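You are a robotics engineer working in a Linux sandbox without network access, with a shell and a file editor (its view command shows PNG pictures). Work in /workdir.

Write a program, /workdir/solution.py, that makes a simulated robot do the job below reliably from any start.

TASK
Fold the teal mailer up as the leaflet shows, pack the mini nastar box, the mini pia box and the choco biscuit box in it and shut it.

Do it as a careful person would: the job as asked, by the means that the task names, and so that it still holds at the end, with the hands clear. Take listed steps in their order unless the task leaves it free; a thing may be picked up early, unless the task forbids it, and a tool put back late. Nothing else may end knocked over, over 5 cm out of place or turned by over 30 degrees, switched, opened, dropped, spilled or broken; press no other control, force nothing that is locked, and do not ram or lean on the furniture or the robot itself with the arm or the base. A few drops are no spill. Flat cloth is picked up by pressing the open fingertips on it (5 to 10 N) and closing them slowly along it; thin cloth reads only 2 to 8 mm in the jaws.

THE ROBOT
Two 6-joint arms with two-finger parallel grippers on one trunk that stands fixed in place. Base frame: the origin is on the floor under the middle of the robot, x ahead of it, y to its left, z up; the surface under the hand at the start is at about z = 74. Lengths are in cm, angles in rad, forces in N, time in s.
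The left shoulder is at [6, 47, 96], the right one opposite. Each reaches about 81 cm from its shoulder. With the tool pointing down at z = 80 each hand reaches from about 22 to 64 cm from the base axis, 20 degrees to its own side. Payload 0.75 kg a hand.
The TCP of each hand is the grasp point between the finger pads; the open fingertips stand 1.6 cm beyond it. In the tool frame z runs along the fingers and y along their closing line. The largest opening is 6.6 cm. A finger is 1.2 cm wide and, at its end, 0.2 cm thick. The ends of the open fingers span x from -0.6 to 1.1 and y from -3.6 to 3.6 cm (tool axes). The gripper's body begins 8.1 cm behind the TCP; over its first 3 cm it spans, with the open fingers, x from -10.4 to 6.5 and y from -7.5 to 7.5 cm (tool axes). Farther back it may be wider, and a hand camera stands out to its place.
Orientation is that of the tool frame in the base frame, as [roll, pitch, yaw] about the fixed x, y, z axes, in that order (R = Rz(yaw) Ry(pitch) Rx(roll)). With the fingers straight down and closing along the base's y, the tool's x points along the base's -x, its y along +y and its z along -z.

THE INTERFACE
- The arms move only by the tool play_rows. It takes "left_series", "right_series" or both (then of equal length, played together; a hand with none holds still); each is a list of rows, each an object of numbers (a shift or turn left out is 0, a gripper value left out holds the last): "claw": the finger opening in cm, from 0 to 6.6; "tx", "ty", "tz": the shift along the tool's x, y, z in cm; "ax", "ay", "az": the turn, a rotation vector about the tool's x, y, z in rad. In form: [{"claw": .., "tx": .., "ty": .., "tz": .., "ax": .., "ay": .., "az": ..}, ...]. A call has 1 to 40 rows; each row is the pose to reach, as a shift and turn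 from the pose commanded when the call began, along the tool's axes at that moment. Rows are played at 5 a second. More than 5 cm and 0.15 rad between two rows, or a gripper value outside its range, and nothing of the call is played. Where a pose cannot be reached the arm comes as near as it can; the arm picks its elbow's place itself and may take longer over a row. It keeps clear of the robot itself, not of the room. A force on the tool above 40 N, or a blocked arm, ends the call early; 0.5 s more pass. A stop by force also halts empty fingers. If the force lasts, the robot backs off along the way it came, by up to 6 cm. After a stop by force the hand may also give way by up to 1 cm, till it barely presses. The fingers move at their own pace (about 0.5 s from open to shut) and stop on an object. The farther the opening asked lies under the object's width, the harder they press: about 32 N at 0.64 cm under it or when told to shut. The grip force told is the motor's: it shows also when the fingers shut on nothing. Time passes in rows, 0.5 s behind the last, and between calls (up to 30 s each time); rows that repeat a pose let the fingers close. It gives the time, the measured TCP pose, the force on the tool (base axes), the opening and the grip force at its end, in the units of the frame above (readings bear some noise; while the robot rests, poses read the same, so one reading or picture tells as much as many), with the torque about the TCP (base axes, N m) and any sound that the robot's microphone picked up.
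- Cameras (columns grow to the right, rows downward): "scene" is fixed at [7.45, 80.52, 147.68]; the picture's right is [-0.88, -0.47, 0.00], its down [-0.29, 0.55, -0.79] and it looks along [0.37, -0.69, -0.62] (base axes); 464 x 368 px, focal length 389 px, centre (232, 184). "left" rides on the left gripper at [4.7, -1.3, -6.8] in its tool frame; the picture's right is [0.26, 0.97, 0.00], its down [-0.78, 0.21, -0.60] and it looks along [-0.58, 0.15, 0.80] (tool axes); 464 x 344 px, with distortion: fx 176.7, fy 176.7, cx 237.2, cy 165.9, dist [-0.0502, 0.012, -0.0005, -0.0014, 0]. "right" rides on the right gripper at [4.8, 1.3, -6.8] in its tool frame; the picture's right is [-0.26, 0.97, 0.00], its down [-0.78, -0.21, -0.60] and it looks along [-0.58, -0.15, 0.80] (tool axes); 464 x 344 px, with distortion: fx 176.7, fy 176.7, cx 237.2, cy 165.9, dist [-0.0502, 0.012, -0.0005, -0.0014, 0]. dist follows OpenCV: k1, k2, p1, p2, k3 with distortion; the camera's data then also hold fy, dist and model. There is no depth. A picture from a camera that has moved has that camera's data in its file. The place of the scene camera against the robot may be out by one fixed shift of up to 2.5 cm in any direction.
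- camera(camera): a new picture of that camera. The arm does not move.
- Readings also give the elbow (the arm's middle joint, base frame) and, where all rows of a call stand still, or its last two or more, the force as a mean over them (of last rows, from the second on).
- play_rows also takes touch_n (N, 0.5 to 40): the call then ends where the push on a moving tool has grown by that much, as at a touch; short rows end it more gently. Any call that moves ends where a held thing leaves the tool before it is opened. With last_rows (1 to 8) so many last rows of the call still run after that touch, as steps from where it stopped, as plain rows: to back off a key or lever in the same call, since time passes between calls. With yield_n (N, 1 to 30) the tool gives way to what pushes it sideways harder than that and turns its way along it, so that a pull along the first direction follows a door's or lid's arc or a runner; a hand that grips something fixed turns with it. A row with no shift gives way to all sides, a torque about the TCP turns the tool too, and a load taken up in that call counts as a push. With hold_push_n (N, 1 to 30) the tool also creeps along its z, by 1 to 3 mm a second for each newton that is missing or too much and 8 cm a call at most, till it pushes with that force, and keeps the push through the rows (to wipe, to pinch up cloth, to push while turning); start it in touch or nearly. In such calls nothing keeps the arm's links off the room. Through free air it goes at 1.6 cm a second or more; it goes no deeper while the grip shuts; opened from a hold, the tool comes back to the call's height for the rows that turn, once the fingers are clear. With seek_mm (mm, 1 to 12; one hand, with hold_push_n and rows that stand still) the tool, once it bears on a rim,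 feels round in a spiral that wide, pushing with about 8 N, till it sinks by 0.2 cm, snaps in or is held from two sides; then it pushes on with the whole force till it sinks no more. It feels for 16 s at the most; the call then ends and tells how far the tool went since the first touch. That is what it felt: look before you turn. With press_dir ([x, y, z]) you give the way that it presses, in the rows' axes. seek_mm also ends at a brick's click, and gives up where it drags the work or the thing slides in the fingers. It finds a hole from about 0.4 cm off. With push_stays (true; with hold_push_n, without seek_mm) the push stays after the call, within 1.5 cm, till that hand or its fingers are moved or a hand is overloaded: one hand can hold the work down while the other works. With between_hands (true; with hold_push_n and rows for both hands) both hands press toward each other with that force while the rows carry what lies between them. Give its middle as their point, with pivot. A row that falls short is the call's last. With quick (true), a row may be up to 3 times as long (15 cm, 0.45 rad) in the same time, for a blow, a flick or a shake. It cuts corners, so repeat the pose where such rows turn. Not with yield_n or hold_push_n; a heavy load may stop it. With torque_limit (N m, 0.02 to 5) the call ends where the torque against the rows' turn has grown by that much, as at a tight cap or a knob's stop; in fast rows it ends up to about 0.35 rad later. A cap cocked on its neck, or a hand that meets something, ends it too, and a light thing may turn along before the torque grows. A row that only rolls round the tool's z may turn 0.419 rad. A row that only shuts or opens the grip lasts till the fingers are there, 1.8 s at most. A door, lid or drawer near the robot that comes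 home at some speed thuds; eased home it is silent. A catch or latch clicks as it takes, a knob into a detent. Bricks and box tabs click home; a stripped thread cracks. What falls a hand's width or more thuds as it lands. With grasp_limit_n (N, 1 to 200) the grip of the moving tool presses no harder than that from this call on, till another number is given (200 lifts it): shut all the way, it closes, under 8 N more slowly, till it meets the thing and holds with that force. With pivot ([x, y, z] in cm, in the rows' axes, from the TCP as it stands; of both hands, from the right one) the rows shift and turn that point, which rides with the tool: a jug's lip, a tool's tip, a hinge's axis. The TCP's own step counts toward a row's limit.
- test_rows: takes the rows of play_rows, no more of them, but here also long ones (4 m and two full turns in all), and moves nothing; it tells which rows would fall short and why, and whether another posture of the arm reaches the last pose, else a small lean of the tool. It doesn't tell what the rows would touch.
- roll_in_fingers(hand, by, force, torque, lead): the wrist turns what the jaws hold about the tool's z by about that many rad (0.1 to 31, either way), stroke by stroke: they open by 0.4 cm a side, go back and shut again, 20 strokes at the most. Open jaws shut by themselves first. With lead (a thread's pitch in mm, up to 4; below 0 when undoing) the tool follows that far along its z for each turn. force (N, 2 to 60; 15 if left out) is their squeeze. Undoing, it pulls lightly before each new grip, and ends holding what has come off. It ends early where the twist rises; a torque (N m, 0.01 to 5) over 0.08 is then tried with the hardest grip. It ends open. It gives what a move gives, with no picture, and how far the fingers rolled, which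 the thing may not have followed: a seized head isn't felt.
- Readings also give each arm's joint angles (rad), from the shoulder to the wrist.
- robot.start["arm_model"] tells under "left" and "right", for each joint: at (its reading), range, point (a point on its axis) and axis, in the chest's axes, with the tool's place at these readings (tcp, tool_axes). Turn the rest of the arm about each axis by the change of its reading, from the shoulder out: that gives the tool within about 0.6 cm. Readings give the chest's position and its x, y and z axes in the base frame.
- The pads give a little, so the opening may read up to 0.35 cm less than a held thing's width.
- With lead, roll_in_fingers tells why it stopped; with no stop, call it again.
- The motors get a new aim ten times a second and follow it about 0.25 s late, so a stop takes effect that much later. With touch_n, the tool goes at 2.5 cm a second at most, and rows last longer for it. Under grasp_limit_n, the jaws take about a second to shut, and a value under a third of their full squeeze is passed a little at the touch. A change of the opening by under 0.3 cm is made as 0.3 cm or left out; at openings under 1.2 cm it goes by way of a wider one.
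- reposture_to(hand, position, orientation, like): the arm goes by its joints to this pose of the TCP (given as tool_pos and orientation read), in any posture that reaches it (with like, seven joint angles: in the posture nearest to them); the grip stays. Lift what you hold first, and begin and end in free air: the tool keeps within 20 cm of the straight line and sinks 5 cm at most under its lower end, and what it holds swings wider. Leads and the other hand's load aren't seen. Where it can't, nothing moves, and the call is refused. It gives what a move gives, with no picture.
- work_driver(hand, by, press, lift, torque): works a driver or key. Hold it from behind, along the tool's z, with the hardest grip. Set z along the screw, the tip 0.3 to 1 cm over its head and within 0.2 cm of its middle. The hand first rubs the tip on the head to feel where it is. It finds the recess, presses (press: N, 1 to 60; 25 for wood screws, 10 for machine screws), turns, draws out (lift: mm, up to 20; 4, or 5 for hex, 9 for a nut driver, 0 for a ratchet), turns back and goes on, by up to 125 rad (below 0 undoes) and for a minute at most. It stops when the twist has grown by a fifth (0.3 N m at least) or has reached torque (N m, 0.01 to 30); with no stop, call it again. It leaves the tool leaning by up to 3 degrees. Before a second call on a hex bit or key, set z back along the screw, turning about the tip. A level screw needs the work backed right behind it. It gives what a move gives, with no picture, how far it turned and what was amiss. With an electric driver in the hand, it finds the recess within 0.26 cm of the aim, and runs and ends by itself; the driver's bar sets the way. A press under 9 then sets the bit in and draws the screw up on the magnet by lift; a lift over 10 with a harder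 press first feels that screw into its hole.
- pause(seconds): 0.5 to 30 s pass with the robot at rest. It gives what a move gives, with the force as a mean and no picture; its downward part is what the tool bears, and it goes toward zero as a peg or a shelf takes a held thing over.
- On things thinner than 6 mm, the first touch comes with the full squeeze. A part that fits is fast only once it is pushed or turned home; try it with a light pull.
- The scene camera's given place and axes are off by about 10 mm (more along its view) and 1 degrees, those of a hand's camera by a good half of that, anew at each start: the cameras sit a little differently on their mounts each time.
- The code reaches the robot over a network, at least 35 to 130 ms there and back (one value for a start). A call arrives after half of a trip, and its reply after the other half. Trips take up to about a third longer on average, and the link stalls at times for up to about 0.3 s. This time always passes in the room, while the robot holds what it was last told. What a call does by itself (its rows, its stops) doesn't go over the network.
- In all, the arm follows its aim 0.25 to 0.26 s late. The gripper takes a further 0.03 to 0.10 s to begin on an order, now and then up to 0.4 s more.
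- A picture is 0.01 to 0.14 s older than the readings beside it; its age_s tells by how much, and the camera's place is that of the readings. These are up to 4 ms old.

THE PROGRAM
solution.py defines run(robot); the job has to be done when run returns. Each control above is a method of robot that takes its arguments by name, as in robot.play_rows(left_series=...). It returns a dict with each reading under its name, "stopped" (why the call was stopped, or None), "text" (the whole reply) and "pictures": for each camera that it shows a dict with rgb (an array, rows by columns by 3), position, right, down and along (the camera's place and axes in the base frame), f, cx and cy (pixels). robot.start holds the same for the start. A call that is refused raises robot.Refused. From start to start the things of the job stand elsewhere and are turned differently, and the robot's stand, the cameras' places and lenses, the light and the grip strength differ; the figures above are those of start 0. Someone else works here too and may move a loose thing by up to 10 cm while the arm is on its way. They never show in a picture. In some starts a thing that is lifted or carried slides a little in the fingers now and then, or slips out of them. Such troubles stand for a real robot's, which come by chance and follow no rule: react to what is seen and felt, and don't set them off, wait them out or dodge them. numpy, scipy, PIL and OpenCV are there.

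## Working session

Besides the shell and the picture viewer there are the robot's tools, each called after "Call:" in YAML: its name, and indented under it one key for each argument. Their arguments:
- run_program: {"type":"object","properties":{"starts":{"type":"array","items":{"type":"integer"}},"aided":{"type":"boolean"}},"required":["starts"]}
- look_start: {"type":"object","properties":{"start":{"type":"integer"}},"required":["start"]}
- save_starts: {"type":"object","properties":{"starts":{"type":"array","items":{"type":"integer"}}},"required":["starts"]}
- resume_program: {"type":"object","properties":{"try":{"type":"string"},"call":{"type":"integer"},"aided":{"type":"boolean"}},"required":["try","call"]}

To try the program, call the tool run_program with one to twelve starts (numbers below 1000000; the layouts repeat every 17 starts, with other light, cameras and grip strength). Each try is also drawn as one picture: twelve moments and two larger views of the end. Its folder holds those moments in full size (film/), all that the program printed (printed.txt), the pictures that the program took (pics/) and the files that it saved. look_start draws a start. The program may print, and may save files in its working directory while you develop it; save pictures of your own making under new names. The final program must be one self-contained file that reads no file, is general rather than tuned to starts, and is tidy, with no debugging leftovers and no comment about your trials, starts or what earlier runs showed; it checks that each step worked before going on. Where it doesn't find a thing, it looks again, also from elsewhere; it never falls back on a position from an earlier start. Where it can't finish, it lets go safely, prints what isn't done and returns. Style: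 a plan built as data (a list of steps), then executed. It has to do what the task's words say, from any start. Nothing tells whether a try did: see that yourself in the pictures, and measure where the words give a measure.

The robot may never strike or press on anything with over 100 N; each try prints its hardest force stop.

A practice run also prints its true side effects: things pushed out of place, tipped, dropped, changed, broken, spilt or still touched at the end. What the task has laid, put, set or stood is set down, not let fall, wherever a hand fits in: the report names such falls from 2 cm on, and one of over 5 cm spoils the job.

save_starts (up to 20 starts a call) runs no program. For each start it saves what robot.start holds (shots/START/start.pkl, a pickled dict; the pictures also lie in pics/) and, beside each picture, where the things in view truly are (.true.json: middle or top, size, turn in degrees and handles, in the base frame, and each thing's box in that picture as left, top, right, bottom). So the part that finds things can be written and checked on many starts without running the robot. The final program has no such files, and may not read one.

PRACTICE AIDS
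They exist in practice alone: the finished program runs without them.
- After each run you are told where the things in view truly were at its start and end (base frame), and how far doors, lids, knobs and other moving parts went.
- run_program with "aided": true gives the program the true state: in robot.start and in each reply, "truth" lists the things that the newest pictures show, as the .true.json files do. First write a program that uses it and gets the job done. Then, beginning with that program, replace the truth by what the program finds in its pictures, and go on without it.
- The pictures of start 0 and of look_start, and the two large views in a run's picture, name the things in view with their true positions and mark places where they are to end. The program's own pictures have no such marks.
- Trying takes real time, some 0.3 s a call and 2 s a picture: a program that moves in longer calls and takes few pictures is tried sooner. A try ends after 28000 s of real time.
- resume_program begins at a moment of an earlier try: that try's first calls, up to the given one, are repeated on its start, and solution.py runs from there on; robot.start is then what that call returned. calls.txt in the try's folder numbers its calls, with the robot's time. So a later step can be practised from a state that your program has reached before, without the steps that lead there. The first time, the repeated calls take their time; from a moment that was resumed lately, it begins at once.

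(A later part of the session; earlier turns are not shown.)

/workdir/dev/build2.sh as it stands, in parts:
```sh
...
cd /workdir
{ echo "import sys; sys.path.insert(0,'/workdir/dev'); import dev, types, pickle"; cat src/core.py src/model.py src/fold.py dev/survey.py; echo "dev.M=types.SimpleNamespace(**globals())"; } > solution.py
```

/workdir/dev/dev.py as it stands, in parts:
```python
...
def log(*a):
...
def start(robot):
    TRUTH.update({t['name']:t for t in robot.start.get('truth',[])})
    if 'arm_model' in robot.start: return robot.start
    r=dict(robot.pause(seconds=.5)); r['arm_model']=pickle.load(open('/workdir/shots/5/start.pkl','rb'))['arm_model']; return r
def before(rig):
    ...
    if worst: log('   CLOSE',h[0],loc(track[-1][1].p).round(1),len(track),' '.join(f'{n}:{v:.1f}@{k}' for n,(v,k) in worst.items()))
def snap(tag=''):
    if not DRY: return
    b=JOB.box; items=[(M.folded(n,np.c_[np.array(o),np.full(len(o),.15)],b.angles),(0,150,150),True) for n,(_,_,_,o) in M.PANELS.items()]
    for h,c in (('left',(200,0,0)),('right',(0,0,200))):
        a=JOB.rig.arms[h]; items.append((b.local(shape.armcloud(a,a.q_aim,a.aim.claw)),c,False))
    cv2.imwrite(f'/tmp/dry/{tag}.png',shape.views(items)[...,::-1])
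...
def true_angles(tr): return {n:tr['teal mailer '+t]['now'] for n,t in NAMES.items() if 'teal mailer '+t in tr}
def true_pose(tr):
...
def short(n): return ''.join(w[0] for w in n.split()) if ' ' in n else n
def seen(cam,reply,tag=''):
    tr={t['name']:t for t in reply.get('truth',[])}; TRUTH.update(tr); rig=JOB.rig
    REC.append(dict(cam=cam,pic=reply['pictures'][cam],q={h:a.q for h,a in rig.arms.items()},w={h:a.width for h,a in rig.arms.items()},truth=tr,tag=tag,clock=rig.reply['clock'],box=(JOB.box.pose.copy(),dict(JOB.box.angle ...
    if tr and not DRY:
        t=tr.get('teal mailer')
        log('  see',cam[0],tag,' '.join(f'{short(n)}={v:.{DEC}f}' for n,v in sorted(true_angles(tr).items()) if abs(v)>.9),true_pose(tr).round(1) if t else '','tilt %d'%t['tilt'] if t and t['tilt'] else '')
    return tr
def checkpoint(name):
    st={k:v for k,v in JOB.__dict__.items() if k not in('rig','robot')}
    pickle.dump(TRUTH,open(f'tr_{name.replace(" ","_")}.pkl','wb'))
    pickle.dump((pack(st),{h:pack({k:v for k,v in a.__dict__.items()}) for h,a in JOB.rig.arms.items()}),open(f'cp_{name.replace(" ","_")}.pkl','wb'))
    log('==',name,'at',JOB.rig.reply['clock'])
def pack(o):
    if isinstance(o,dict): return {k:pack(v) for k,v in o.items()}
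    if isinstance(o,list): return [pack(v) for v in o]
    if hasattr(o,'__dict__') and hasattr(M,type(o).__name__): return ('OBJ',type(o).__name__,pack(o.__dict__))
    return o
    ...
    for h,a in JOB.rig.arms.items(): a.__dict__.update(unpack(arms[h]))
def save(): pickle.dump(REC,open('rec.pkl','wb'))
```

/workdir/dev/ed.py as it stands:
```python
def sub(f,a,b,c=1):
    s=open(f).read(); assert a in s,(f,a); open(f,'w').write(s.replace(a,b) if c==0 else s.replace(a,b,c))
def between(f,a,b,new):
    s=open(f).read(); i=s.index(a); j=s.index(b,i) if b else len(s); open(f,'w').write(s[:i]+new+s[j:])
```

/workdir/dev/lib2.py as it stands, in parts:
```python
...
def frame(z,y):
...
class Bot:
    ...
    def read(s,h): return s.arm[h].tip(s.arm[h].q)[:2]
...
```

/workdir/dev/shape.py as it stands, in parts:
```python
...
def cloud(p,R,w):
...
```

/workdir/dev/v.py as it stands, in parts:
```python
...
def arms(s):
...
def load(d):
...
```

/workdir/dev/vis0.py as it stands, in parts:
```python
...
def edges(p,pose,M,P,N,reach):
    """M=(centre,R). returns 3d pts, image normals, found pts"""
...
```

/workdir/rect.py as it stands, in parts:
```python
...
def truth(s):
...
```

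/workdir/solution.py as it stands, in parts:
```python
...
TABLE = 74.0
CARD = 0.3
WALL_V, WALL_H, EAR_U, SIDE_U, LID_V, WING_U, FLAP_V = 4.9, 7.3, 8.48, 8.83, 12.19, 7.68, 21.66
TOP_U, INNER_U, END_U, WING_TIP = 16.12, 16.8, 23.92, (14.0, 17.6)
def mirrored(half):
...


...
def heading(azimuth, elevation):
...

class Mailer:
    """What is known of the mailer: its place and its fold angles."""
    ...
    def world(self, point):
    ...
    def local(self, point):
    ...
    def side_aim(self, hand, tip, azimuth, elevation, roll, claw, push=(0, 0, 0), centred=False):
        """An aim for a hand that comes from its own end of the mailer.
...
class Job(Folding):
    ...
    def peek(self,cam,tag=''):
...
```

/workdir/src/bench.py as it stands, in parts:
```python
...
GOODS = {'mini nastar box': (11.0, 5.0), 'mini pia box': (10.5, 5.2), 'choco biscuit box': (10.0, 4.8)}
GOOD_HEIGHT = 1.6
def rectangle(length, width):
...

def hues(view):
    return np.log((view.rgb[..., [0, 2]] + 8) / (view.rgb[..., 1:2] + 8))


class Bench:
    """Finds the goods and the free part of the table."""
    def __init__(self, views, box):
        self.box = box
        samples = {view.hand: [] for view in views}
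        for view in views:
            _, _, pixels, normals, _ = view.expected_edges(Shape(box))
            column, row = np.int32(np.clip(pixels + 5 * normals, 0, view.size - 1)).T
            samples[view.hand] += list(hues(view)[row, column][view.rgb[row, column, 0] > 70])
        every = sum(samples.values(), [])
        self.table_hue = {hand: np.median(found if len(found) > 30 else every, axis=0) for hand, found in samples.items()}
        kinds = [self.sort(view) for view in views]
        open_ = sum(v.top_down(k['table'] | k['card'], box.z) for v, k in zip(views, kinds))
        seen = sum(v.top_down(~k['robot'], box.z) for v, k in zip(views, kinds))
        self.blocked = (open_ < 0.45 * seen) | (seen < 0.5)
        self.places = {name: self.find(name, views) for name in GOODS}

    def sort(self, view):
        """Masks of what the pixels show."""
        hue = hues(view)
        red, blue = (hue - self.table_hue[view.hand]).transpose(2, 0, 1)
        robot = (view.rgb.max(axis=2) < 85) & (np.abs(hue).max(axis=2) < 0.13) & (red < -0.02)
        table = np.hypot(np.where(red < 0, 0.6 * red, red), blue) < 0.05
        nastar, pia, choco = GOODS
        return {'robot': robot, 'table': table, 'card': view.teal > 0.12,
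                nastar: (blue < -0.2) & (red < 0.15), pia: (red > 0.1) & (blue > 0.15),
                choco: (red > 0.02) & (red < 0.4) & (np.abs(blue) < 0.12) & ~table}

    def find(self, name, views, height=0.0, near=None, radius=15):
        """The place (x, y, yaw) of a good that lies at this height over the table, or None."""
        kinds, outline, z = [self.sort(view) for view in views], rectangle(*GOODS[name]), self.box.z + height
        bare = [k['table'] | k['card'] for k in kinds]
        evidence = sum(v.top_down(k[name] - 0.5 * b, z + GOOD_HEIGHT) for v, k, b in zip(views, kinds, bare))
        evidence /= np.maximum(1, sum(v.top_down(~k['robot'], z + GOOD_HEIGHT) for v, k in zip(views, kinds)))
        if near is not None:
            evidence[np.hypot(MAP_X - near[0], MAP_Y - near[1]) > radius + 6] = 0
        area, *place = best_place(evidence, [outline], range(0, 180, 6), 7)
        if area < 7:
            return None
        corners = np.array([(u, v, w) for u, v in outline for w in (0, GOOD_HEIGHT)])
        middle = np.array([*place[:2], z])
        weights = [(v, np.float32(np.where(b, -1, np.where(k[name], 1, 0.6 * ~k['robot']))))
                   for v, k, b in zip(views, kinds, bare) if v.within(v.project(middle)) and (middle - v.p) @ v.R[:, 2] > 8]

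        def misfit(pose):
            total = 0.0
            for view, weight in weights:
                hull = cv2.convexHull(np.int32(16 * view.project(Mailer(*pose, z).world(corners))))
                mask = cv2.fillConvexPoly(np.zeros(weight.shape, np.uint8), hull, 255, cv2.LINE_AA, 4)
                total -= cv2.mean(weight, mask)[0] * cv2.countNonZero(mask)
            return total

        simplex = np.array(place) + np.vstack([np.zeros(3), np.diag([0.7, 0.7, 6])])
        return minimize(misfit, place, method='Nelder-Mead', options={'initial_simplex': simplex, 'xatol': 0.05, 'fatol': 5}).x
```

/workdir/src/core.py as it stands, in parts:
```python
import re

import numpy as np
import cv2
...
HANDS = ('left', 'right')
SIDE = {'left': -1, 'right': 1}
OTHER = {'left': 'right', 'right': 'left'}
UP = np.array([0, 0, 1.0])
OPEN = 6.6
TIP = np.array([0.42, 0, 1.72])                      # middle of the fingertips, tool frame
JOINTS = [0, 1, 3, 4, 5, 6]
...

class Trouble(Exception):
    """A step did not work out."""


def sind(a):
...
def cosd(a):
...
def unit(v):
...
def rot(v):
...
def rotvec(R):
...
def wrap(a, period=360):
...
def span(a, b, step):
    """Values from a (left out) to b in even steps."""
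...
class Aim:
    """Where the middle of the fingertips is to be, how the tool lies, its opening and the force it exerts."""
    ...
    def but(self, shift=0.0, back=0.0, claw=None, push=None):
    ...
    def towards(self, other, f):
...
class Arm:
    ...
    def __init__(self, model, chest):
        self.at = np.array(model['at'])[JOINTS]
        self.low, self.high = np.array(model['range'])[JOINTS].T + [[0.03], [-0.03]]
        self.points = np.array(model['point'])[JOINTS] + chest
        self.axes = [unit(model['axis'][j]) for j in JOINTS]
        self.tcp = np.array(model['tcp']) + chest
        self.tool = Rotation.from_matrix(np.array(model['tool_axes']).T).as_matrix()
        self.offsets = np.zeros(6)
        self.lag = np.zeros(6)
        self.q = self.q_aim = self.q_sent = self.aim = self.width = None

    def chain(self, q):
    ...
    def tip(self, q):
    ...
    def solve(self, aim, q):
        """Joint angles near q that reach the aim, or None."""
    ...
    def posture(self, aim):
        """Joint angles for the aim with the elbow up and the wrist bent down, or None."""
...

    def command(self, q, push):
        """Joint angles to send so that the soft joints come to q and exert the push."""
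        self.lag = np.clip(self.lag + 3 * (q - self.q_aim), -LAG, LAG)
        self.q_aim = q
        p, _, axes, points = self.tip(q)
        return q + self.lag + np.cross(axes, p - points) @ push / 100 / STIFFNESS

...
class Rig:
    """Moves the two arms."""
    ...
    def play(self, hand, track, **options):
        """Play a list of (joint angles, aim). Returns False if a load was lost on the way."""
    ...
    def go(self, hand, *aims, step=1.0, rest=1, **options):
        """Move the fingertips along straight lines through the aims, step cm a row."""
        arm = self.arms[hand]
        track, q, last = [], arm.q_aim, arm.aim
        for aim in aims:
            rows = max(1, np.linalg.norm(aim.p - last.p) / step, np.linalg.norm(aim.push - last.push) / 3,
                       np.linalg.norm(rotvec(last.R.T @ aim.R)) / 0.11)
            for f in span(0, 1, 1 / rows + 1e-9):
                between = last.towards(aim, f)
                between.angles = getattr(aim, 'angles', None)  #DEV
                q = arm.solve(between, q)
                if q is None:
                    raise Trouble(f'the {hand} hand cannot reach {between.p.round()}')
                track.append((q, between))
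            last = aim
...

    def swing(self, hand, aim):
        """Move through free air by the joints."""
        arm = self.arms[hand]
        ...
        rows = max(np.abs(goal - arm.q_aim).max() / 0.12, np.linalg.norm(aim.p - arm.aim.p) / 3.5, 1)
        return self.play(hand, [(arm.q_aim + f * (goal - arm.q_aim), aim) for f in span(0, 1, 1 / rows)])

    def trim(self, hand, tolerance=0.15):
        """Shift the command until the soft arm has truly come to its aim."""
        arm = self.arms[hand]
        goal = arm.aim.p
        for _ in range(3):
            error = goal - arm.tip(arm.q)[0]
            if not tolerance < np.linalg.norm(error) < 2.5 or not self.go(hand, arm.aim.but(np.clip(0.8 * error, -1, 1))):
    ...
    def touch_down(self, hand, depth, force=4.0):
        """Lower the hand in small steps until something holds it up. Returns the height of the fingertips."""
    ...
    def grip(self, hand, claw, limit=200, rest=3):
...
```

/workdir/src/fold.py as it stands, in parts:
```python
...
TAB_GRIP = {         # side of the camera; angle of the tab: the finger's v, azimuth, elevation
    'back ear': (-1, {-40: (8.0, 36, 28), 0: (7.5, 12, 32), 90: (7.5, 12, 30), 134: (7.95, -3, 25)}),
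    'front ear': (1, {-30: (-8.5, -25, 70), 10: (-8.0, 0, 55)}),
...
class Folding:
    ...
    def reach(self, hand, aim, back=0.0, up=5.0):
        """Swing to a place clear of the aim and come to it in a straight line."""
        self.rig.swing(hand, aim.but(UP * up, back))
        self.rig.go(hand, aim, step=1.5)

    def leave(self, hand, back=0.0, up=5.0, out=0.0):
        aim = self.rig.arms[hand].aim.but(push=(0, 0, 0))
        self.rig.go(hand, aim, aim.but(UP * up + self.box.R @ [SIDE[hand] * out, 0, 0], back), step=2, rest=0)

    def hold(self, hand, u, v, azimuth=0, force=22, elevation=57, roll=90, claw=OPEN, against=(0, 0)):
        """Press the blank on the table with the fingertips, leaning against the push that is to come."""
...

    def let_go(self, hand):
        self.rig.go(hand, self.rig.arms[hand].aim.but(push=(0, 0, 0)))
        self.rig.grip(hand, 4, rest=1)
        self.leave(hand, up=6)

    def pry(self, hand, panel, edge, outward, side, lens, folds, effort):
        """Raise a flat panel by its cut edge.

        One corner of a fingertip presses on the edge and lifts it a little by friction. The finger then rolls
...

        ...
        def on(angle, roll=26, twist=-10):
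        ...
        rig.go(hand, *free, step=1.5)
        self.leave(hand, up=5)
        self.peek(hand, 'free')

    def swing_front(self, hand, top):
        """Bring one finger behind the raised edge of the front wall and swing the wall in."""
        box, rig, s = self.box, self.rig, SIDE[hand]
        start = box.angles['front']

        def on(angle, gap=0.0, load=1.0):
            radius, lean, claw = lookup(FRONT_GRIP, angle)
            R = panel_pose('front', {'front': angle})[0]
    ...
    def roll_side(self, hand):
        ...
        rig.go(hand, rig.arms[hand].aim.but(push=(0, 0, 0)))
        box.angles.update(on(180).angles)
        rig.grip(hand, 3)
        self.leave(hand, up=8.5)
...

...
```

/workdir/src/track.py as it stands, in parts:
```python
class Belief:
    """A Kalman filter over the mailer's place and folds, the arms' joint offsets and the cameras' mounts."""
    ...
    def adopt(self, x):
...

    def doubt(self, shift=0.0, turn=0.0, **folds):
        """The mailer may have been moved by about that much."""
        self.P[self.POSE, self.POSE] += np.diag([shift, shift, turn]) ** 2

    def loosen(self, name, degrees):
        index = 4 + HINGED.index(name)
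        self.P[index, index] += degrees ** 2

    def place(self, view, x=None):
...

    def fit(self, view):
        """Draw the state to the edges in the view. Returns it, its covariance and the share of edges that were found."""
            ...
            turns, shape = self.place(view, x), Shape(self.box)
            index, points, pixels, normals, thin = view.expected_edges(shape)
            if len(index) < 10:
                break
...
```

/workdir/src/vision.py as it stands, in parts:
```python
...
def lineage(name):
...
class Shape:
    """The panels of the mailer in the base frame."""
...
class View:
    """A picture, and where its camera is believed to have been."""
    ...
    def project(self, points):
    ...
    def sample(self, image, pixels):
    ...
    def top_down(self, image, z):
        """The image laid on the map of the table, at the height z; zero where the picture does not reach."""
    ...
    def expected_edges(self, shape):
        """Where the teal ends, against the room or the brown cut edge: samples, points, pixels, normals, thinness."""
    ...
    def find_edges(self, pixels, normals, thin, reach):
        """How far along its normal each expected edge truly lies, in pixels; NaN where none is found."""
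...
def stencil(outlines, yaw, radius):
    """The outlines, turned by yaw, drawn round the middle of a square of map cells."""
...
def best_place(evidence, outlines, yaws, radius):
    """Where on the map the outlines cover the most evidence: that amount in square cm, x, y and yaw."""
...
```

```bash
cd /workdir && python3 - <<'E'
exec(open('/workdir/dev/ed.py').read())
f='src/core.py'
sub(f,"TIP = np.array([0.42, 0, 1.72])  ","TIP = np.array([0.38, 0, 1.62])  ")
sub(f,"import re\n","import re\nfrom collections import Counter, namedtuple\n")
sub(f,"""

class Trouble""","""STAND = (17.6, 84.3)                                 # the robot's base board reaches that far ahead and up
HULL = np.array([(x, s * y, z) for s in (-1, 1) for x, y, z in (  # outer corners of the open gripper, from its tips
    (-2.9, 6, -6), (2.4, 6, -6), (-2.2, 6.2, -9), (1.8, 6.2, -9), (0, 7.6, -9.9), (6.1, 2.4, -8.2), (-10.9, 2.1, -10.8))])


class Trouble""")
sub(f,"""        self.lag = np.zeros(6)
        self.q = self.q_aim""","""        self.lag = np.zeros(6)
        self.sag = np.zeros(6)
        self.q = self.q_aim""")
sub(f,"""    def command(self, q, push):""","""    def track(self, aims, last, q, step):
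        \"\"\"Rows of (joint angles, aim) along straight lines from last through the aims.\"\"\"
        rows = []
        for aim in aims:
            count = max(1, np.linalg.norm(aim.p - last.p) / step, np.linalg.norm(aim.push - last.push) / 3,
                        np.linalg.norm(rotvec(last.R.T @ aim.R)) / 0.11)
            for f in span(0, 1, 1 / count + 1e-9):
                between = last.towards(aim, f)
                between.angles = getattr(aim, 'angles', None)  #DEV
                q = self.solve(between, q)
                if q is None:
                    raise Trouble(f'a hand cannot reach {between.p.round()}')
                rows.append((q, between))
            last = aim
        return rows

    def can(self, first, *aims):
        \"\"\"Whether the hand gets through these aims with its elbow bent and clear of the base board.\"\"\"
        q = self.posture(first)
        try:
            rows = q is not None and [(q, first)] + self.track(aims, first, q, 4)
        except Trouble:
            return False
        return rows and all(q[2] > 0.45 and not ((a.p + HULL @ a.R.T)[:, ::2] < STAND).all(axis=1).any() for q, a in rows)

    def command(self, q, push):""")
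sub(f,"return q + self.lag + np.cross","return q + self.lag + self.sag + np.cross")
sub(f,"""        self.lag = np.zeros(6)
        self.aim = Aim(*self.tip(self.q)[:2]""","""        self.lag, self.sag = np.zeros(6), np.zeros(6)
        self.aim = Aim(*self.tip(self.q)[:2]""")
between(f,"        track, q, last = [], arm.q_aim, arm.aim","    def swing(","""        track = arm.track(aims, arm.aim, arm.q_aim, step)
        return self.play(hand, track + track[-1:] * rest, **options)

""")
sub(f,"""        return self.play(hand, [(arm.q_aim + f * (goal - arm.q_aim), aim) for f in span(0, 1, 1 / rows)])
""","""        self.play(hand, [(arm.q_aim + f * (goal - arm.q_aim), aim) for f in span(0, 1, 1 / rows)])
        self.learn(hand)

    def learn(self, hand):
        \"\"\"At rest in free air: note how far the joints hang off their command.\"\"\"
        arm = self.arms[hand]
        arm.sag += 0.6 * (arm.q_aim - arm.q)
""")

f='src/track.py'
sub(f,"""    def doubt(self, shift=0.0, turn=0.0, **folds):
        \"\"\"The mailer may have been moved by about that much.\"\"\"
        self.P[self.POSE, self.POSE] += np.diag([shift, shift, turn]) ** 2

    def loosen(self, name, degrees):
        index = 4 + HINGED.index(name)
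        self.P[index, index] += degrees ** 2
""","""    def commit(self, x, P):
        self.adopt(x)
        self.P = P
        for hand, arm in self.arms.items():
            arm.calibrate(x[self.JOINT[hand]])

    def doubt(self, shift, turn):
        \"\"\"The mailer may have been moved by about that much.\"\"\"
        self.P[self.POSE, self.POSE] += np.diag([shift, shift, turn]) ** 2

    def loosen(self, name, degrees):
        \"\"\"All that is known of a fold is its present value, give or take that much.\"\"\"
        index = 4 + HINGED.index(name)
        self.P[index, :] = self.P[:, index] = 0
        self.P[index, index] = degrees ** 2

    def touch(self, hand, height):
        \"\"\"The fingertips, pointing down, rest on something of this height.\"\"\"
        p, _, axes, points = self.arms[hand].tip(self.arms[hand].q)
        J = np.zeros(self.SIZE)
        J[self.JOINT[hand]], J[self.HEIGHT] = np.cross(axes, p - points)[:, 2], -1
        error = self.box.z + height - p[2]
        dev.log('   touch error', hand, round(error, 2))  #DEV
        if abs(error) < 0.6:
            gain = self.P @ J / (J @ self.P @ J + 0.05 ** 2)
            self.commit(self.state + gain * error, self.P - np.outer(gain, J @ self.P))
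""")
sub(f,"    def fit(self, view):","    def fit(self, view, ignore=()):")
sub(f,"""            index, points, pixels, normals, thin = view.expected_edges(shape)
""","""            edges = view.expected_edges(shape)
            used = ~MOVED_BY[EDGE_PANEL[edges[0]]][:, [HINGED.index(name) for name in ignore]].any(axis=1)
            index, points, pixels, normals, thin = (part[used] for part in edges)
""")
open(f,'a').write('''
    def absorb(self, view, ignore=(), least=0.4):
        """Learn from the view if enough of the mailer's edges are found in it."""
        self.debug = {}  #DEV
        x, P, share = self.fit(view, ignore)
        self.debug['share'] = share  #DEV
        if share >= least:
            self.commit(x, P)
        self.place(view)
        return share >= least

    def search(self, view):
        """Look for the mailer in a wide circle round its last place."""
        self.place(view)
        shape, outlines, box = Shape(self.box), [], self.box
        for R, t, outline in zip(shape.R, shape.t, BLANK):
            corners = np.array(outline) @ R[:, :2].T + t
            drop = np.minimum((view.p[2] - box.z) / np.maximum(view.p[2] - corners[:, 2:], 0.1), 3)
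            outlines.append(box.local(view.p + (corners - view.p) * drop)[:, :2])
        near = np.hypot(MAP_X - box.pose[0], MAP_Y - box.pose[1]) < 45
        area, *pose = best_place(view.top_down(view.card, box.z) * near, outlines, box.pose[2] + np.arange(-40, 41, 4), 45)
        before, P = box.pose, self.P.copy()
        box.pose = np.array(pose)
        self.doubt(2, 5)
        if area > 60 and self.absorb(view, least=0.5):
            return True
        box.pose, self.P = before, P
        return False

    def agreement(self, view):
        """How well the mailer, as it is believed to be, explains the view."""
        shape = Shape(self.box)
        index, _, pixels, normals, thin = view.expected_edges(shape)
        score = 0.0
        if len(index):
            offsets = view.find_edges(pixels, normals, thin, np.full(len(index), 3))
            clear = view.sample(np.float32(view.dark), pixels + 4 * normals) < 0.5
            score = np.where(np.isfinite(offsets), 1 - offsets ** 2 / 15, -0.4 * clear).sum()
        mask = np.zeros(view.card.shape, np.uint8)
        for R, t, outline in zip(shape.R, shape.t, BLANK):
            cv2.fillConvexPoly(mask, np.int32(16 * view.project(np.array(outline) @ R[:, :2].T + t).clip(-2e3, 2e3)), 1, shift=4)
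        return score + view.card[mask > 0].sum() * (np.linalg.norm(view.p - self.box.world([0, 0, 5])) / view.f[0]) ** 2

    def scan(self, view, names, earlier):
        """Find the angles of these folds, starting from the expected ones and from the earlier ones."""
        expected, results = dict(self.box.angles), []

        def rate(angles):
            self.box.angles.update(angles)
            return self.agreement(view) - sum(min(abs(angles[n] - expected[n]) / 8, 3) for n in names)

        for angles in (expected, {**expected, **{name: earlier[name] for name in names}}):
            for name in names:
                low, high = sorted((expected[name], earlier[name]))
                angles = max(({**angles, name: a} for a in np.arange(low - 21, high + 22, 3.5)), key=rate)
            results.append(angles)
        self.box.angles.update(max(results[:len(names)], key=rate, default=expected))
''')

f='src/bench.py'
between(f,"        kinds = [self.sort(view) for view in views]\n        open_","    def sort(","""        kinds = [self.sort(view) for view in views]
        bare = sum(v.top_down(k['table'] | k['card'], box.z) for v, k in zip(views, kinds))
        seen = sum(v.top_down(~k['robot'], box.z) for v, k in zip(views, kinds))
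        self.places = {name: self.find(name, views) for name in GOODS}
        taken = (bare < 0.45 * seen) & (seen > 0.5) & ~grown(self.goods(), 2.5)
        taken = cv2.morphologyEx(np.uint8(taken), cv2.MORPH_OPEN, np.ones((3, 3)))
        self.fixtures = cv2.morphologyEx(taken, cv2.MORPH_CLOSE, np.ones((13, 13))) > 0
        self.unseen = seen < 0.5

    def goods(self, but=None):
        \"\"\"The cells that the goods cover.\"\"\"
        cells = np.zeros(MAP_X.shape, bool)
        for name, place in self.places.items():
            if place is not None and name != but:
                cells |= footprint([rectangle(*GOODS[name])], [place])
        return cells

""")
sub(f,"""def hues(view):""","""def footprint(outlines, poses):
    \"\"\"The cells of the map that the outlines cover at any of the poses.\"\"\"
    cells = np.zeros(MAP_X.shape, np.uint8)
    for x, y, yaw in poses:
        R = rot(UP * np.radians(yaw))[:2, :2]
        for outline in outlines:
            corners = (np.array(outline) @ R.T + [x - MAP_X[0, 0], y - MAP_Y[0, 0]]) / CELL
            cv2.fillConvexPoly(cells, np.int32(16 * corners[:, ::-1]), 1, shift=4)
    return cells > 0


def grown(cells, margin):
    return cv2.distanceTransform(np.uint8(~cells), cv2.DIST_L2, 3) * CELL <= margin


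def hues(view):""")
between(f,"        def misfit(pose):",None,"""        def silhouette(view, pose):
            hull = cv2.convexHull(np.int32(16 * view.project(Mailer(*pose, z).world(corners)).clip(-2e3, 2e3)))
            return cv2.fillConvexPoly(np.zeros(view.card.shape, np.uint8), hull, 1, shift=4), cv2.contourArea(hull) / 256

        def misfit(pose):
            return -sum(weight[silhouette(view, pose)[0] > 0].sum() for view, weight in weights)

        simplex = np.array(place) + np.vstack([np.zeros(3), np.diag([0.7, 0.7, 6])])
        best = minimize(misfit, place, method='Nelder-Mead', options={'initial_simplex': simplex, 'xatol': 0.05, 'fatol': 5})
        fills = [weight[mask > 0].sum() / full for view, weight in weights for mask, full in [silhouette(view, best.x)]]
        self.fill = max(fills, default=0)  #DEV
        return best.x if max(fills, default=0) > 0.6 else None
""")
sub(f,"""        weights = [(v, np.float32(np.where(b, -1, np.where(k[name], 1, 0.6 * ~k['robot']))))
""","""        weights = [(v, np.where(b, -1, np.where(k[name], 1, 0.7 * ~k['robot'])))
""")
E
cat > src/job.py <<'E'


class Job(Folding, Handling):
    """Carries the plan out."""

    def __init__(self, robot):
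        dev.JOB = self  #DEV
        self.robot, self.rig = robot, Rig(robot)
        self.box = self.belief = self.bench = self.workplace = self.holding = None
        self.locked, self.packed, self.extra = set(), [], 0

    # Looking

    def picture(self, camera):
        reply = self.robot.camera(camera=camera)
        dev.seen(camera, reply)  #DEV
        hand = camera if camera in HANDS else None
        return View(reply['pictures'][camera], hand, self.rig.arms.get(hand))

    def tour(self, frame, poses):
        """Pictures of both hands from these poses, and one of the scene camera."""
        views = []
        for hand in HANDS:
            for (u, v, w), *grip in poses:
                self.rig.swing(hand, frame.side_aim(hand, (SIDE[hand] * u, v, w), *grip, OPEN, centred=True))
                views.append(self.picture(hand))
        return views + [self.picture('scene')]

    def survey(self):
        """Find the blank, the goods and the free table, and calibrate arms and cameras on the blank."""
        views = [self.picture(camera) for camera in ('scene', *HANDS)]
        for hand in HANDS:
            self.retire(hand)
        views += self.tour(MIDDLE, SURVEY)
        evidence = np.mean([view.top_down(view.card, TABLE) for view in views if view.p[2] > TABLE + 20], axis=0)
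        self.box = Mailer(*best_place(evidence, BLANK, range(-180, 180, 4), 32)[1:])
        self.belief = Belief(self.rig.arms, self.box)
        used = [self.belief.absorb(view) for view in views]
        dev.report(self, used)  #DEV
        if sum(used) < len(views) / 2:
            raise Trouble('the flat mailer was not found')
        for view in views:
            self.belief.place(view)
        self.bench = Bench(views, self.box)
        self.workplace = self.choose_workplace()
        dev.log('   workplace', self.workplace, self.bench.places)  #DEV

    def calibrate(self):
        """Look at the blank once more where it is to be folded, and feel its height with both hands."""
        views = self.tour(self.box, CLOSE_SURVEY)
        used = [self.belief.absorb(view) for view in views]
        dev.report(self, used)  #DEV
        for name, place in self.bench.places.items():
            found = self.bench.find(name, views)
            self.bench.places[name] = place if found is None else found
        for hand in HANDS:
            self.hold(hand, SIDE[hand] * 11, 0, 0, 9, 89, 0, 3)
            self.belief.touch(hand, CARD)
            self.leave(hand)
            self.park(hand)
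        self.inspect('right')

    def inspect(self, hand, earlier=None, shift=0.7):
        """See where the mailer lies now, and the angles of the folds that have been worked on since earlier."""
        box, belief = self.box, self.belief
        if dev.DRY: return  #DEV
        moved = [name for name in HINGED if earlier and box.angles[name] != earlier[name] and name not in self.locked]
        belief.doubt(shift, 3 * shift)
        for name in HINGED:
            raised = any(abs(box.angles[hinge]) > 4 for hinge in lineage(name))
            belief.loosen(name, 1 if name in self.locked else 3 if raised or name in moved else 0.3)
        views = []
        for camera in (hand, 'scene', OTHER[hand]):
            views.append(self.picture(camera))
            if belief.absorb(views[-1], moved) or belief.search(views[-1]):
                break
            dev.log('   no fit', camera, belief.debug)  #DEV
        else:
            raise Trouble('the mailer is not where it was')
        if moved:
            belief.place(views[0])
            belief.scan(views[0], moved, earlier)
            belief.absorb(views[0])
        dev.report(self)  #DEV

    # Working

    def park(self, hand):
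        (u, v, w), *grip = PARK
        self.rig.swing(hand, self.box.side_aim(hand, (SIDE[hand] * u, v, w), *grip, OPEN, centred=True))

    def retire(self, hand):
        (u, v, w), *grip = SURVEY[-1]
        self.rig.swing(hand, MIDDLE.side_aim(hand, (SIDE[hand] * u, v, w), *grip, OPEN, centred=True))

    def change_hold(self, wanted):
        """Have the named hand hold the mailer in the named way, or neither."""
        if wanted == self.holding:
            return
        if self.holding:
            hand, self.holding = self.holding[0], None
            self.let_go(hand)
            self.park(hand)
            self.inspect(hand)
        if wanted:
            self.holding = hand, way, *values = wanted
            getattr(self, way)(hand, *values)
            self.inspect(OTHER[hand])

    def reached(self, goal):
        if isinstance(goal, dict):
            return all(low <= self.box.angles[name] <= high for name, (low, high) in goal.items())
        return getattr(self, goal[0])(*goal[1:])

    def attempt(self, step):
        move, *values = step.move
        dev.log('-', step.hand, *step.move, self.extra or '')  #DEV
        self.change_hold(step.hold and (OTHER[step.hand], *step.hold))
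        if step.hand is None:
            getattr(self, move)(*values)
            return
        earlier = dict(self.box.angles)
        getattr(self, move)(step.hand, *values)
        self.park(step.hand)
        self.inspect(step.hand, earlier)

    def work_through(self, steps):
        """Go on from the last step whose goal is reached, until that is the last of them."""
        tries = Counter()
        while True:
            done = [i for i, step in enumerate(steps) if (self.reached(step.goal) if step.goal else tries[i])]
            index = max(done, default=-1) + 1
            if index == len(steps):
                return
            if tries[index] == TRIES:
                raise Trouble(f'it did not work in {TRIES} tries')
            self.extra = tries[index]
            tries[index] += 1
            self.attempt(steps[index])


def run(robot):
    job = Job(robot)
    for index, (task, steps) in enumerate(PLAN):
        if dev.skip(job, task): continue  #DEV
        try:
            job.work_through(steps)
        except Trouble as trouble:
            print(f'Could not {task}: {trouble}. Not done:', '; '.join(task for task, _ in PLAN[index:]))
            dev.log('TROUBLE', trouble)  #DEV
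            break
    dev.finish(job)  #DEV
E
cat > src/handle.py <<'E'


WORKPLACES = [(37.3, y, yaw) for y, yaw in ((-1, -90), (-3, -90), (-3, -95), (-5, -95), (-6, -100), (-8, -100), (-9, -105))]
ROOM = [mirrored([(31, -15), (31, 16)]), mirrored([(20, 16), (20, 31)])]     # the hands come low within this
ELBOW_ROOM = [mirrored([(30, 0), (30, 11), (20, 15)])]
FINGERS = [rectangle(4, 9.6)]
GRIP_HEIGHT = 0.85


class Handling:
    """The moves that shift the blank and carry the goods."""

    def choose_workplace(self):
        """The handiest place for the folding that keeps clear of the leaflet."""
        obstacles = grown(self.bench.fixtures & (MAP_X > 40), 2)
        return np.array(min(WORKPLACES, key=lambda pose: (footprint(BLANK + ELBOW_ROOM, [pose]) & obstacles).sum()))

    def route(self):
        """Poses through which the blank gets to the workplace, clear of the leaflet and of as many goods as may be."""
        start, obstacles, goods = self.box.pose, grown(self.bench.fixtures & (MAP_X > 40), 1.5), grown(self.bench.goods(), 1.5)
        way = self.workplace - start
        way[2] = wrap(way[2])

        def bent(dx, dy):
            return [start + f * way + np.sin(np.pi * f) * np.array([dx, dy, 0]) for f in np.linspace(0, 1, 11)]

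        def cost(bend):
            swept = footprint(BLANK, bent(*bend))
            return 50 * (swept & obstacles).sum() + (swept & goods).sum() + 8 * np.hypot(*bend)

        return bent(*min(product((0, -3, 3), (0, -4, 4, -8, 8)), key=cost))

    def room(self):
        """The cells where no good may lie."""
        return footprint(ROOM, [self.workplace]) | grown(footprint(BLANK, self.route()), 2)

    def in_the_way(self):
        room = self.room()
        return [name for name, place in self.bench.places.items()
                if place is None or (footprint([rectangle(*GOODS[name])], [place]) & room).any()]

    def has_room(self):
        return not self.in_the_way()

    def lies_square(self):
        return (np.abs(wrap(self.box.pose - self.workplace)) < (1, 1.3, 3.5)).all()

    def drag(self):
        """Press on the blank with the fingertips and slide it to the workplace."""
        poses = self.route()
        poses[-1][2] += np.clip(poses[-1][2] - poses[0][2], -2, 2)
        frames = [Mailer(*pose, self.box.z) for pose in poses]
        for offset, azimuth, v, hand in product((3, 6, 9), (0, -50, 50, -100, 100), (4, 0, 8), HANDS[::-1]):
            spot = (SIDE[hand] * offset, v, CARD)
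            aims = [frame.side_aim(hand, spot, azimuth, 88, 90, OPEN, centred=True) for frame in frames]
            if self.rig.arms[hand].can(aims[0].but(9 * UP), *aims, aims[-1].but(5 * UP)):
                break
        else:
            raise Trouble('no hand can slide the blank')
        self.retire(OTHER[hand])
        self.rig.swing(hand, aims[0].but(12 * UP))
        before = self.box.pose.copy()
        self.inspect(hand, shift=0.2)
        if np.abs(self.box.pose - before).max() > 2:
            return
        self.hold(hand, *spot[:2], azimuth, 10, 88)
        self.rig.go(hand, *[b.but(push=6 * unit(b.p - a.p + 1e-6) - 10 * UP) for a, b in zip(aims, aims[1:])], step=0.8)
        self.box.pose = np.array([*poses[-1][:2], wrap(poses[-1][2])])
        self.leave(hand)
        self.park(hand)
        self.inspect(hand, shift=2)

    def grip_at(self, place, height, lean, claw=0.0):
        """The aim that has a good at this place between the fingers, the tool leaning along the good."""
        return Mailer(*place, self.box.z).aim((0, 0, height), heading(0, 90 - lean), (0, 1, 0), claw, (1, 0, 0), centred=True)

    def hands_for(self, place):
        return HANDS if place[1] > self.workplace[1] else HANDS[::-1]

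    def grips(self, hand, place):
        """The ways (turned place, lean) in which the hand can take a good there, the most upright first."""
        for lean, turn in product((0, -12, 12, -24), (0, 180)):
            aim = self.grip_at(np.add(place, (0, 0, turn)), GRIP_HEIGHT, lean)
            if self.rig.arms[hand].can(aim.but(8 * UP), aim):
                yield np.add(place, (0, 0, turn)), lean

    def locate(self, name):
        """Look at a good from above; if it is not there, look for it all over the table. Returns the hand above it."""
        for _ in range(3):
            place = self.bench.places[name]
            if place is not None:
                hand, before = self.hands_for(place)[0], place
                aims = [self.grip_at(place, GRIP_HEIGHT, lean, OPEN).but(11 * UP) for place, lean in islice(self.grips(hand, place), 1)]
                self.rig.swing(hand, aims[0] if aims else self.overlook(hand, place))
                view = self.picture(hand)
                self.belief.place(view)
                place = self.bench.places[name] = self.bench.find(name, [view], near=before)
                dev.good(self, name, place)  #DEV
                if dev.DRY: place = self.bench.places[name] = before  #DEV
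                if place is not None and np.hypot(*(place - before)[:2]) < 2:
                    return hand
            if place is None:
                views = self.tour(MIDDLE, SURVEY[:2] + SURVEY[-1:])
                for view in views:
                    self.belief.place(view)
                self.bench.places[name] = self.bench.find(name, views)
        raise Trouble(f'the {name} was not found')

    def fingertips_on(self, hand, place, height, claw):
        """An aim for pressing on a spot, the fingers side by side as the robot sees them, leaning as need be."""
        for lean, turn in product((0, 12, 24, 36), (0, 180)):
            toward = unit([*(self.rig.arms[hand].points[1][:2] - place[:2]), 0])
            if place[0] < 30:
                toward = np.array([1.0, 0, 0])
            aim = Mailer(0, 0, 0, self.box.z).aim((*place[:2], height), UP * cosd(lean) + toward * sind(lean),
                                                  np.cross(toward, UP), claw, toward * cosd(turn), centred=True)
            if self.rig.arms[hand].can(aim.but(6 * UP), aim):
                return aim
        raise Trouble(f'the {hand} hand cannot reach {place[:2].round()}')

    def overlook(self, hand, place):
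        return self.fingertips_on(hand, place, GOOD_HEIGHT + 8, OPEN)

    def is_free(self, name, hand, place):
        """Whether the fingers can get round a good at that place."""
        others = self.bench.goods(but=name) | footprint(BLANK[:1] if self.locked else BLANK, [self.box.pose]) * bool(self.locked)
        return not (footprint(FINGERS, [place]) & others).any() and any(self.grips(hand, place))

    def slide(self, hand, name):
        """Press on a good that cannot be taken where it lies, and slide it to where it can."""
        place, outline = self.bench.places[name], [rectangle(*GOODS[name])]
        obstacles = self.bench.goods(but=name) | footprint(BLANK[:1] if self.locked else BLANK, [self.box.pose])
        obstacles = grown(obstacles, 0.7) | self.bench.fixtures & (MAP_X > 40)
        shifts = [length * heading(azimuth, 0) for length in (3, 5, 8, 12) for azimuth in range(0, 360, 30)]
        shifts.sort(key=lambda d: (footprint(outline, [place + d * f for f in (0.5, 1)]) & obstacles).sum() // 4)
        shift = next((d for d in shifts if all(self.is_free(name, hand, place + d * f) for f in (0.7, 1))), None)
        if shift is None:
            raise Trouble(f'the {name} cannot be taken')
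        aim = self.fingertips_on(hand, place, GOOD_HEIGHT, 3)
        self.reach(hand, aim.but(0.6 * UP), up=6)
        self.rig.touch_down(hand, 1.6)
        self.rig.go(hand, self.rig.arms[hand].aim.but(shift, push=3 * unit(shift) - 2 * UP), step=0.8)
        self.leave(hand, up=6)
        self.bench.places[name] = place + shift

    def carry(self, name, course):
        """Take a good and set it down at the end of the course, a list of (place, height of the fingertips).

        course is a function of the hand that gives such lists, the best first."""
        hand = self.locate(name)
        for _ in range(2):
            if not self.is_free(name, hand, self.bench.places[name]):
                self.slide(hand, name)
                hand = self.locate(name)
        rig, arm = self.rig, self.rig.arms[hand]
        grips = list(self.grips(hand, self.bench.places[name]))
        for stations, (place, lean), turn in ((c, g, t) for c in course(hand) for g in grips for t in (0, 180)):
            first = self.grip_at(place, GRIP_HEIGHT, lean)
            aims = [self.grip_at(np.add(station, (0, 0, turn)), height, lean) for station, height in stations]
            if abs(wrap(stations[0][0][2] + turn - place[2])) < 135 and arm.can(first.but(3 * UP), *aims):
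                break
        else:
            raise Trouble(f'there is no way to carry the {name}')
        dev.log('   carry', hand, place, lean, stations[-1], turn)  #DEV
        self.reach(hand, first.but(2.5 * UP, claw=OPEN), up=5)
        rig.trim(hand)
        low = arm.aim.but(-2.5 * UP)
        rig.go(hand, low, step=0.6)
        rig.grip(hand, 0, limit=GOOD_GRIP, rest=6)
        width = arm.width
        dev.log('   width', width)  #DEV
        held = abs(width - GOODS[name][1] + 0.2) < 0.5
        if dev.DRY: held, width = True, 4.8  #DEV
        if held:
            rig.loaded = True
            held = rig.go(hand, first.but(3 * UP), *aims[:-1], step=2)
            if held:
                rig.trim(hand)
                held = rig.go(hand, arm.aim.but(aims[-1].p - aims[-2].p), step=0.8, rest=2)
            rig.loaded = False
        rig.grip(hand, width + 0.6 if held else OPEN, limit=GOOD_GRIP)
        self.bench.places[name] = np.array(stations[-1][0] if held else [*arm.aim.p[:2], place[2]])
        self.leave(hand, up=10)
        rig.grip(hand, OPEN, rest=0)
        return hand

    def clear_away(self):
        """Carry the goods that are in the way to the nearest free places."""
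        for name in sorted(self.in_the_way(), key=lambda n: self.bench.places[n] is not None and -self.bench.places[n][0]):
            def course(hand):
                here, spots = self.bench.places[name], []
                taken = np.float32(self.room() | self.bench.fixtures | self.bench.unseen | grown(self.bench.goods(but=name), 2))
                for yaw in range(0, 180, 30):
                    covered = cv2.filter2D(taken, -1, stencil([rectangle(*np.add(GOODS[name], 2.4))], yaw, 8))
                    free = (covered < 0.5) & (MAP_X % 2 == 0) & (MAP_Y % 2 == 0) & (MAP_X > 27)
                    spots += [np.array([x, y, yaw]) for x, y in zip(MAP_X[free], MAP_Y[free])]
                shoulder = self.rig.arms[hand].points[1][:2]
                spots = [spot for spot in spots if np.hypot(*(spot[:2] - shoulder)) < 56]
                spots.sort(key=lambda spot: np.hypot(*(spot - here)[:2]) + abs(wrap(spot[2] - here[2], 180)) / 30)
                return [[(spot, GRIP_HEIGHT + 3), (spot, GRIP_HEIGHT + 0.1)] for spot in spots[:30]]

            self.retire(OTHER[self.hands_for(self.bench.places[name])[0]])
            hand = self.carry(name, course)
            self.locate(name)
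            self.retire(hand)

    def pack(self, name):
        """Lay a good in the box, on those that are in it."""
        box, level = self.box, len(self.packed)

        def course(hand):
            return [[(np.array([*box.world((SIDE[hand] * u, 0, 0))[:2], box.pose[2]]), height) for u, height in
                     ((23, 4), (17, 10.3), (0, 10.3), (0, max(2.45, CARD + GOOD_HEIGHT * level + GRIP_HEIGHT + 0.2)))]]

        hand = self.carry(name, course)
        view = self.picture(hand)
        self.belief.place(view)
        place = self.bench.find(name, [view], CARD + GOOD_HEIGHT * level, near=box.pose, radius=4)
        dev.good(self, name, place)  #DEV
        if dev.DRY: place = box.pose  #DEV
        if place is not None and (np.abs(box.local([*place[:2], 0])[:2]) < (4, 3)).all():
            self.packed.append(name)
            self.bench.places[name] = None
        self.park(hand)
        self.inspect(hand)

    def is_packed(self, name):
        return name in self.packed
E
cat > src/plan.py <<'E'


# The plan. Poses are (fingertips in the mailer's frame for the right hand, azimuth, elevation, roll).
MIDDLE = Mailer(36, 0, -90)
PARK = ((21, -3, 15), 0, 38, 0)
SURVEY = [((30, 8, 22), 0, 88, 150), ((8, 6, 14), 0, 85, 150), ((10, 2, 10), 0, 45, 90), ((16, -2, 9), 10, 30, 0),
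          ((14, 2, 12), 5, 50, -45), ((6, -2, 16), 0, 88, 0), ((22, 6, 22), 0, 88, 0), ((36, -4, 22), 0, 90, 0)]
CLOSE_SURVEY = [((14, 0, 9), 0, 25, -30), ((6, -3, 9), 0, 88, 0), ((10, 0, 9), 0, 80, 150), ((12, 0, 8), 0, 40, 90), PARK]
TRIES = 4
GOOD_GRIP = 8

# hand: the one that works; move: a method and its values; goal: ranges of fold angles, or a method that tells;
# hold: how the other hand holds the mailer meanwhile.
Step = namedtuple('Step', 'hand move goal hold', defaults=(None, None))
BY_FRONT, BY_SIDE = ('pinch_front',), ('hold_side',)
BY_END = ('hold', -14.5, 0.8, 0, 28)
MAKE_ROOM = Step(None, ('clear_away',), ('has_room',))
PRY_FRONT = Step('right', ('pry', 'front', (2.2, -12.2), (0, -1), (1, 0), 1, {'front': 88}, 3.8), {'front': (35, 110)},
                 ('hold', 0.5, 2.5, 14, 25, 47, 90, OPEN, (0, -5)))


def tab(hand, kind, hold):
    return f'fold the {hand} {kind} in', [Step(hand, ('crease_tab', kind, 158), {f'{hand} {kind}': (86, 125)}, hold)]


def side_wall(hand):
    s, outer, top, inner = SIDE[hand], hand + ' outer', hand + ' top', hand + ' inner'
    return f'roll the {hand} side wall over the ears', [
        Step(hand, ('pry', inner, (s * END_U, -2), (s, 0), (0, -1), 1, {top: 14, inner: 46}, 2.2), {inner: (10, 120)}, BY_FRONT),
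        Step(hand, ('raise_side',), {outer: (38, 100)}, BY_FRONT),
        Step(hand, ('roll_side',), ('is_locked', hand), BY_FRONT)]


PLAN = [
    ('find the things', [Step(None, ('survey',))]),
    ('make room', [MAKE_ROOM]),
    ('lay the blank square', [Step(None, ('drag',), ('lies_square',))]),
    ('measure the blank', [Step(None, ('calibrate',))]),
    ('keep the room free', [MAKE_ROOM]),
    ('raise the front wall', [PRY_FRONT]),
    ('stand the back wall up', [
        Step('right', ('pry', 'right back ear', (12.86, 8.6), (1, 0), (0, -1), 1, {'right back ear': 48}, 2.5),
             {'right back ear': (19, 60)}, ('hold', -3, 8.3, 5, 25, 52, 90, OPEN, (5, 0))),
        Step('right', ('raise_back', 82), {'back': (35, 110)}, ('hold', -4.5, -1.7, 0, 22, 80, 180, 0)),
        Step('right', ('crease_back', 156, -68), {'back': (82, 110)}, BY_END)]),
    ('stand the front wall up', [PRY_FRONT, Step('right', ('swing_front', 151), {'front': (82, 110)}, BY_END)]),
    *[tab(hand, kind, BY_FRONT) for hand in HANDS[::-1] for kind in ('back ear', 'front ear')],
    *[side_wall(hand) for hand in HANDS],
    *[(f'pack the {name}', [Step(None, ('pack', name), ('is_packed', name))]) for name in GOODS],
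    ('fold the tuck flap', [Step('right', ('crease_flap', 140), {'flap': (70, 110)}, BY_SIDE)]),
    *[tab(hand, 'wing', BY_SIDE) for hand in HANDS[::-1]],
    ('shut the lid', [
        Step('right', ('tip_lid', 58), {'lid': (12, 100)}, BY_SIDE),
        Step('right', ('tuck',), {'lid': (85, 100)})]),
]
E
python3 - <<'E'
exec(open('/workdir/dev/ed.py').read())
sub('src/core.py',"from collections import Counter, namedtuple\n","from collections import Counter, namedtuple\nfrom itertools import islice, product\n")
f='src/fold.py'
s=open(f).read()
import re
s=re.sub(r"( +)self\.peek\(hand, 'free'\)\n","",s)
s=re.sub(r"( +)self\.peek\(hand, '(\w+)'\)\n",r"\1dev.peek(hand, '\2')  #DEV\n",s)
open(f,'w').write(s)
sub(f,"""        self.rig.go(hand, aim, step=1.5)
""","""        self.rig.go(hand, aim, step=1.5)
        self.rig.learn(hand)
""")
sub(f,"self.box.R @ [SIDE[hand] * out, 0, 0]","self.box.R @ [SIDE[hand] * out, 0, 0]")
between(f,"    def let_go(","    def pry(","""    def let_go(self, hand):
        arm = self.rig.arms[hand]
        self.rig.go(hand, arm.aim.but(push=(0, 0, 0)))
        if arm.aim.claw < 1 and arm.aim.p[2] > self.box.z + 2:
            self.rig.grip(hand, 4, rest=1)
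        self.leave(hand, back=3 * (arm.aim.p[2] > self.box.z + WALL_H), up=max(3, self.box.z + 10 - arm.aim.p[2]))

""")
sub(f,"{-40: (8.0, 36, 28), 0: (7.5, 12, 32)","{-40: (8.0, 14, 30), 0: (7.5, 12, 32)")
sub(f,"""        box.angles.update(on(180).angles)
        rig.grip(hand, 3)""","""        box.angles.update({hand + ' ' + part: 90 for part in ('outer', 'top', 'inner')})
        rig.grip(hand, 3)""")
sub(f,"""        self.leave(hand, up=5)

    def hold_side(""","""        self.leave(hand, up=5)
        if rig.clicks > clicks or dev.DRY:
            ears = {hand + ' front ear': 90, hand + ' back ear': 90}
            box.angles.update(ears)
            self.locked |= {hand + ' outer', hand + ' top', hand + ' inner', *ears}

    def is_locked(self, hand):
        return hand + ' inner' in self.locked

    def hold_side(""")
# dev hooks
f='dev/dev.py'
between(f,"def checkpoint(","def pack(",'''def peek(cam,tag):
    snap(f'{JOB.rig.reply["clock"]:04.0f}_{tag}')
    if PEEK and not DRY: seen(cam,JOB.robot.camera(camera=cam),tag,True)
def report(job,used=None):
    if DRY: return
    if used is not None: log('   used',''.join('01'[bool(u)] for u in used),job.box.pose,round(job.box.z,2))
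    REC[-1]['after']=(job.belief.state,job.belief.P.copy())
    if not LAST: return
    ta=true_angles(LAST); p=true_pose(LAST); g=job.belief.debug; bad={n:v for n,v in ta.items() if abs(v-job.box.angles[n])>3.5 and n not in job.locked}
    log('  see %.2f'%g.get('share',0),g.get('n'),' '.join(f'{short(n)}={v:.0f}' for n,v in job.box.angles.items() if abs(v)>2.5 and n not in job.locked),job.box.pose.round(1),'' if p is None else (job.box.pose-p).round(1),*[f'!{short(n)}={v:.0f}' for n,v in bad.items()])
    if FIX: job.box.angles.update({n:v for n,v in bad.items() if abs(v-job.box.angles[n])>6})
def good(job,name,place):
    t=LAST.get(name); log('   good',name[:9],place,'fill %.2f'%getattr(job.bench,'fill',0),*([t['centre'],t['yaw'],t['tilt']] if t else []))
RESUME=UNTIL=None; STOP=False; PEEK=False; FIX=False; LAST={}
def skip(job,task):
    global RESUME,STOP
    if STOP: return True
    if RESUME:
        if task!=RESUME[1]: return True
        restore(RESUME[0],RESUME[2] if len(RESUME)>2 else task); RESUME=None
        if DRY: job.robot.dry(job.rig)
    checkpoint(task); STOP=task==UNTIL
def finish(job): checkpoint('end'); save()
def checkpoint(name):
    st={k:v for k,v in JOB.__dict__.items() if k not in('rig','robot')}
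    class Pk(pickle.Pickler):
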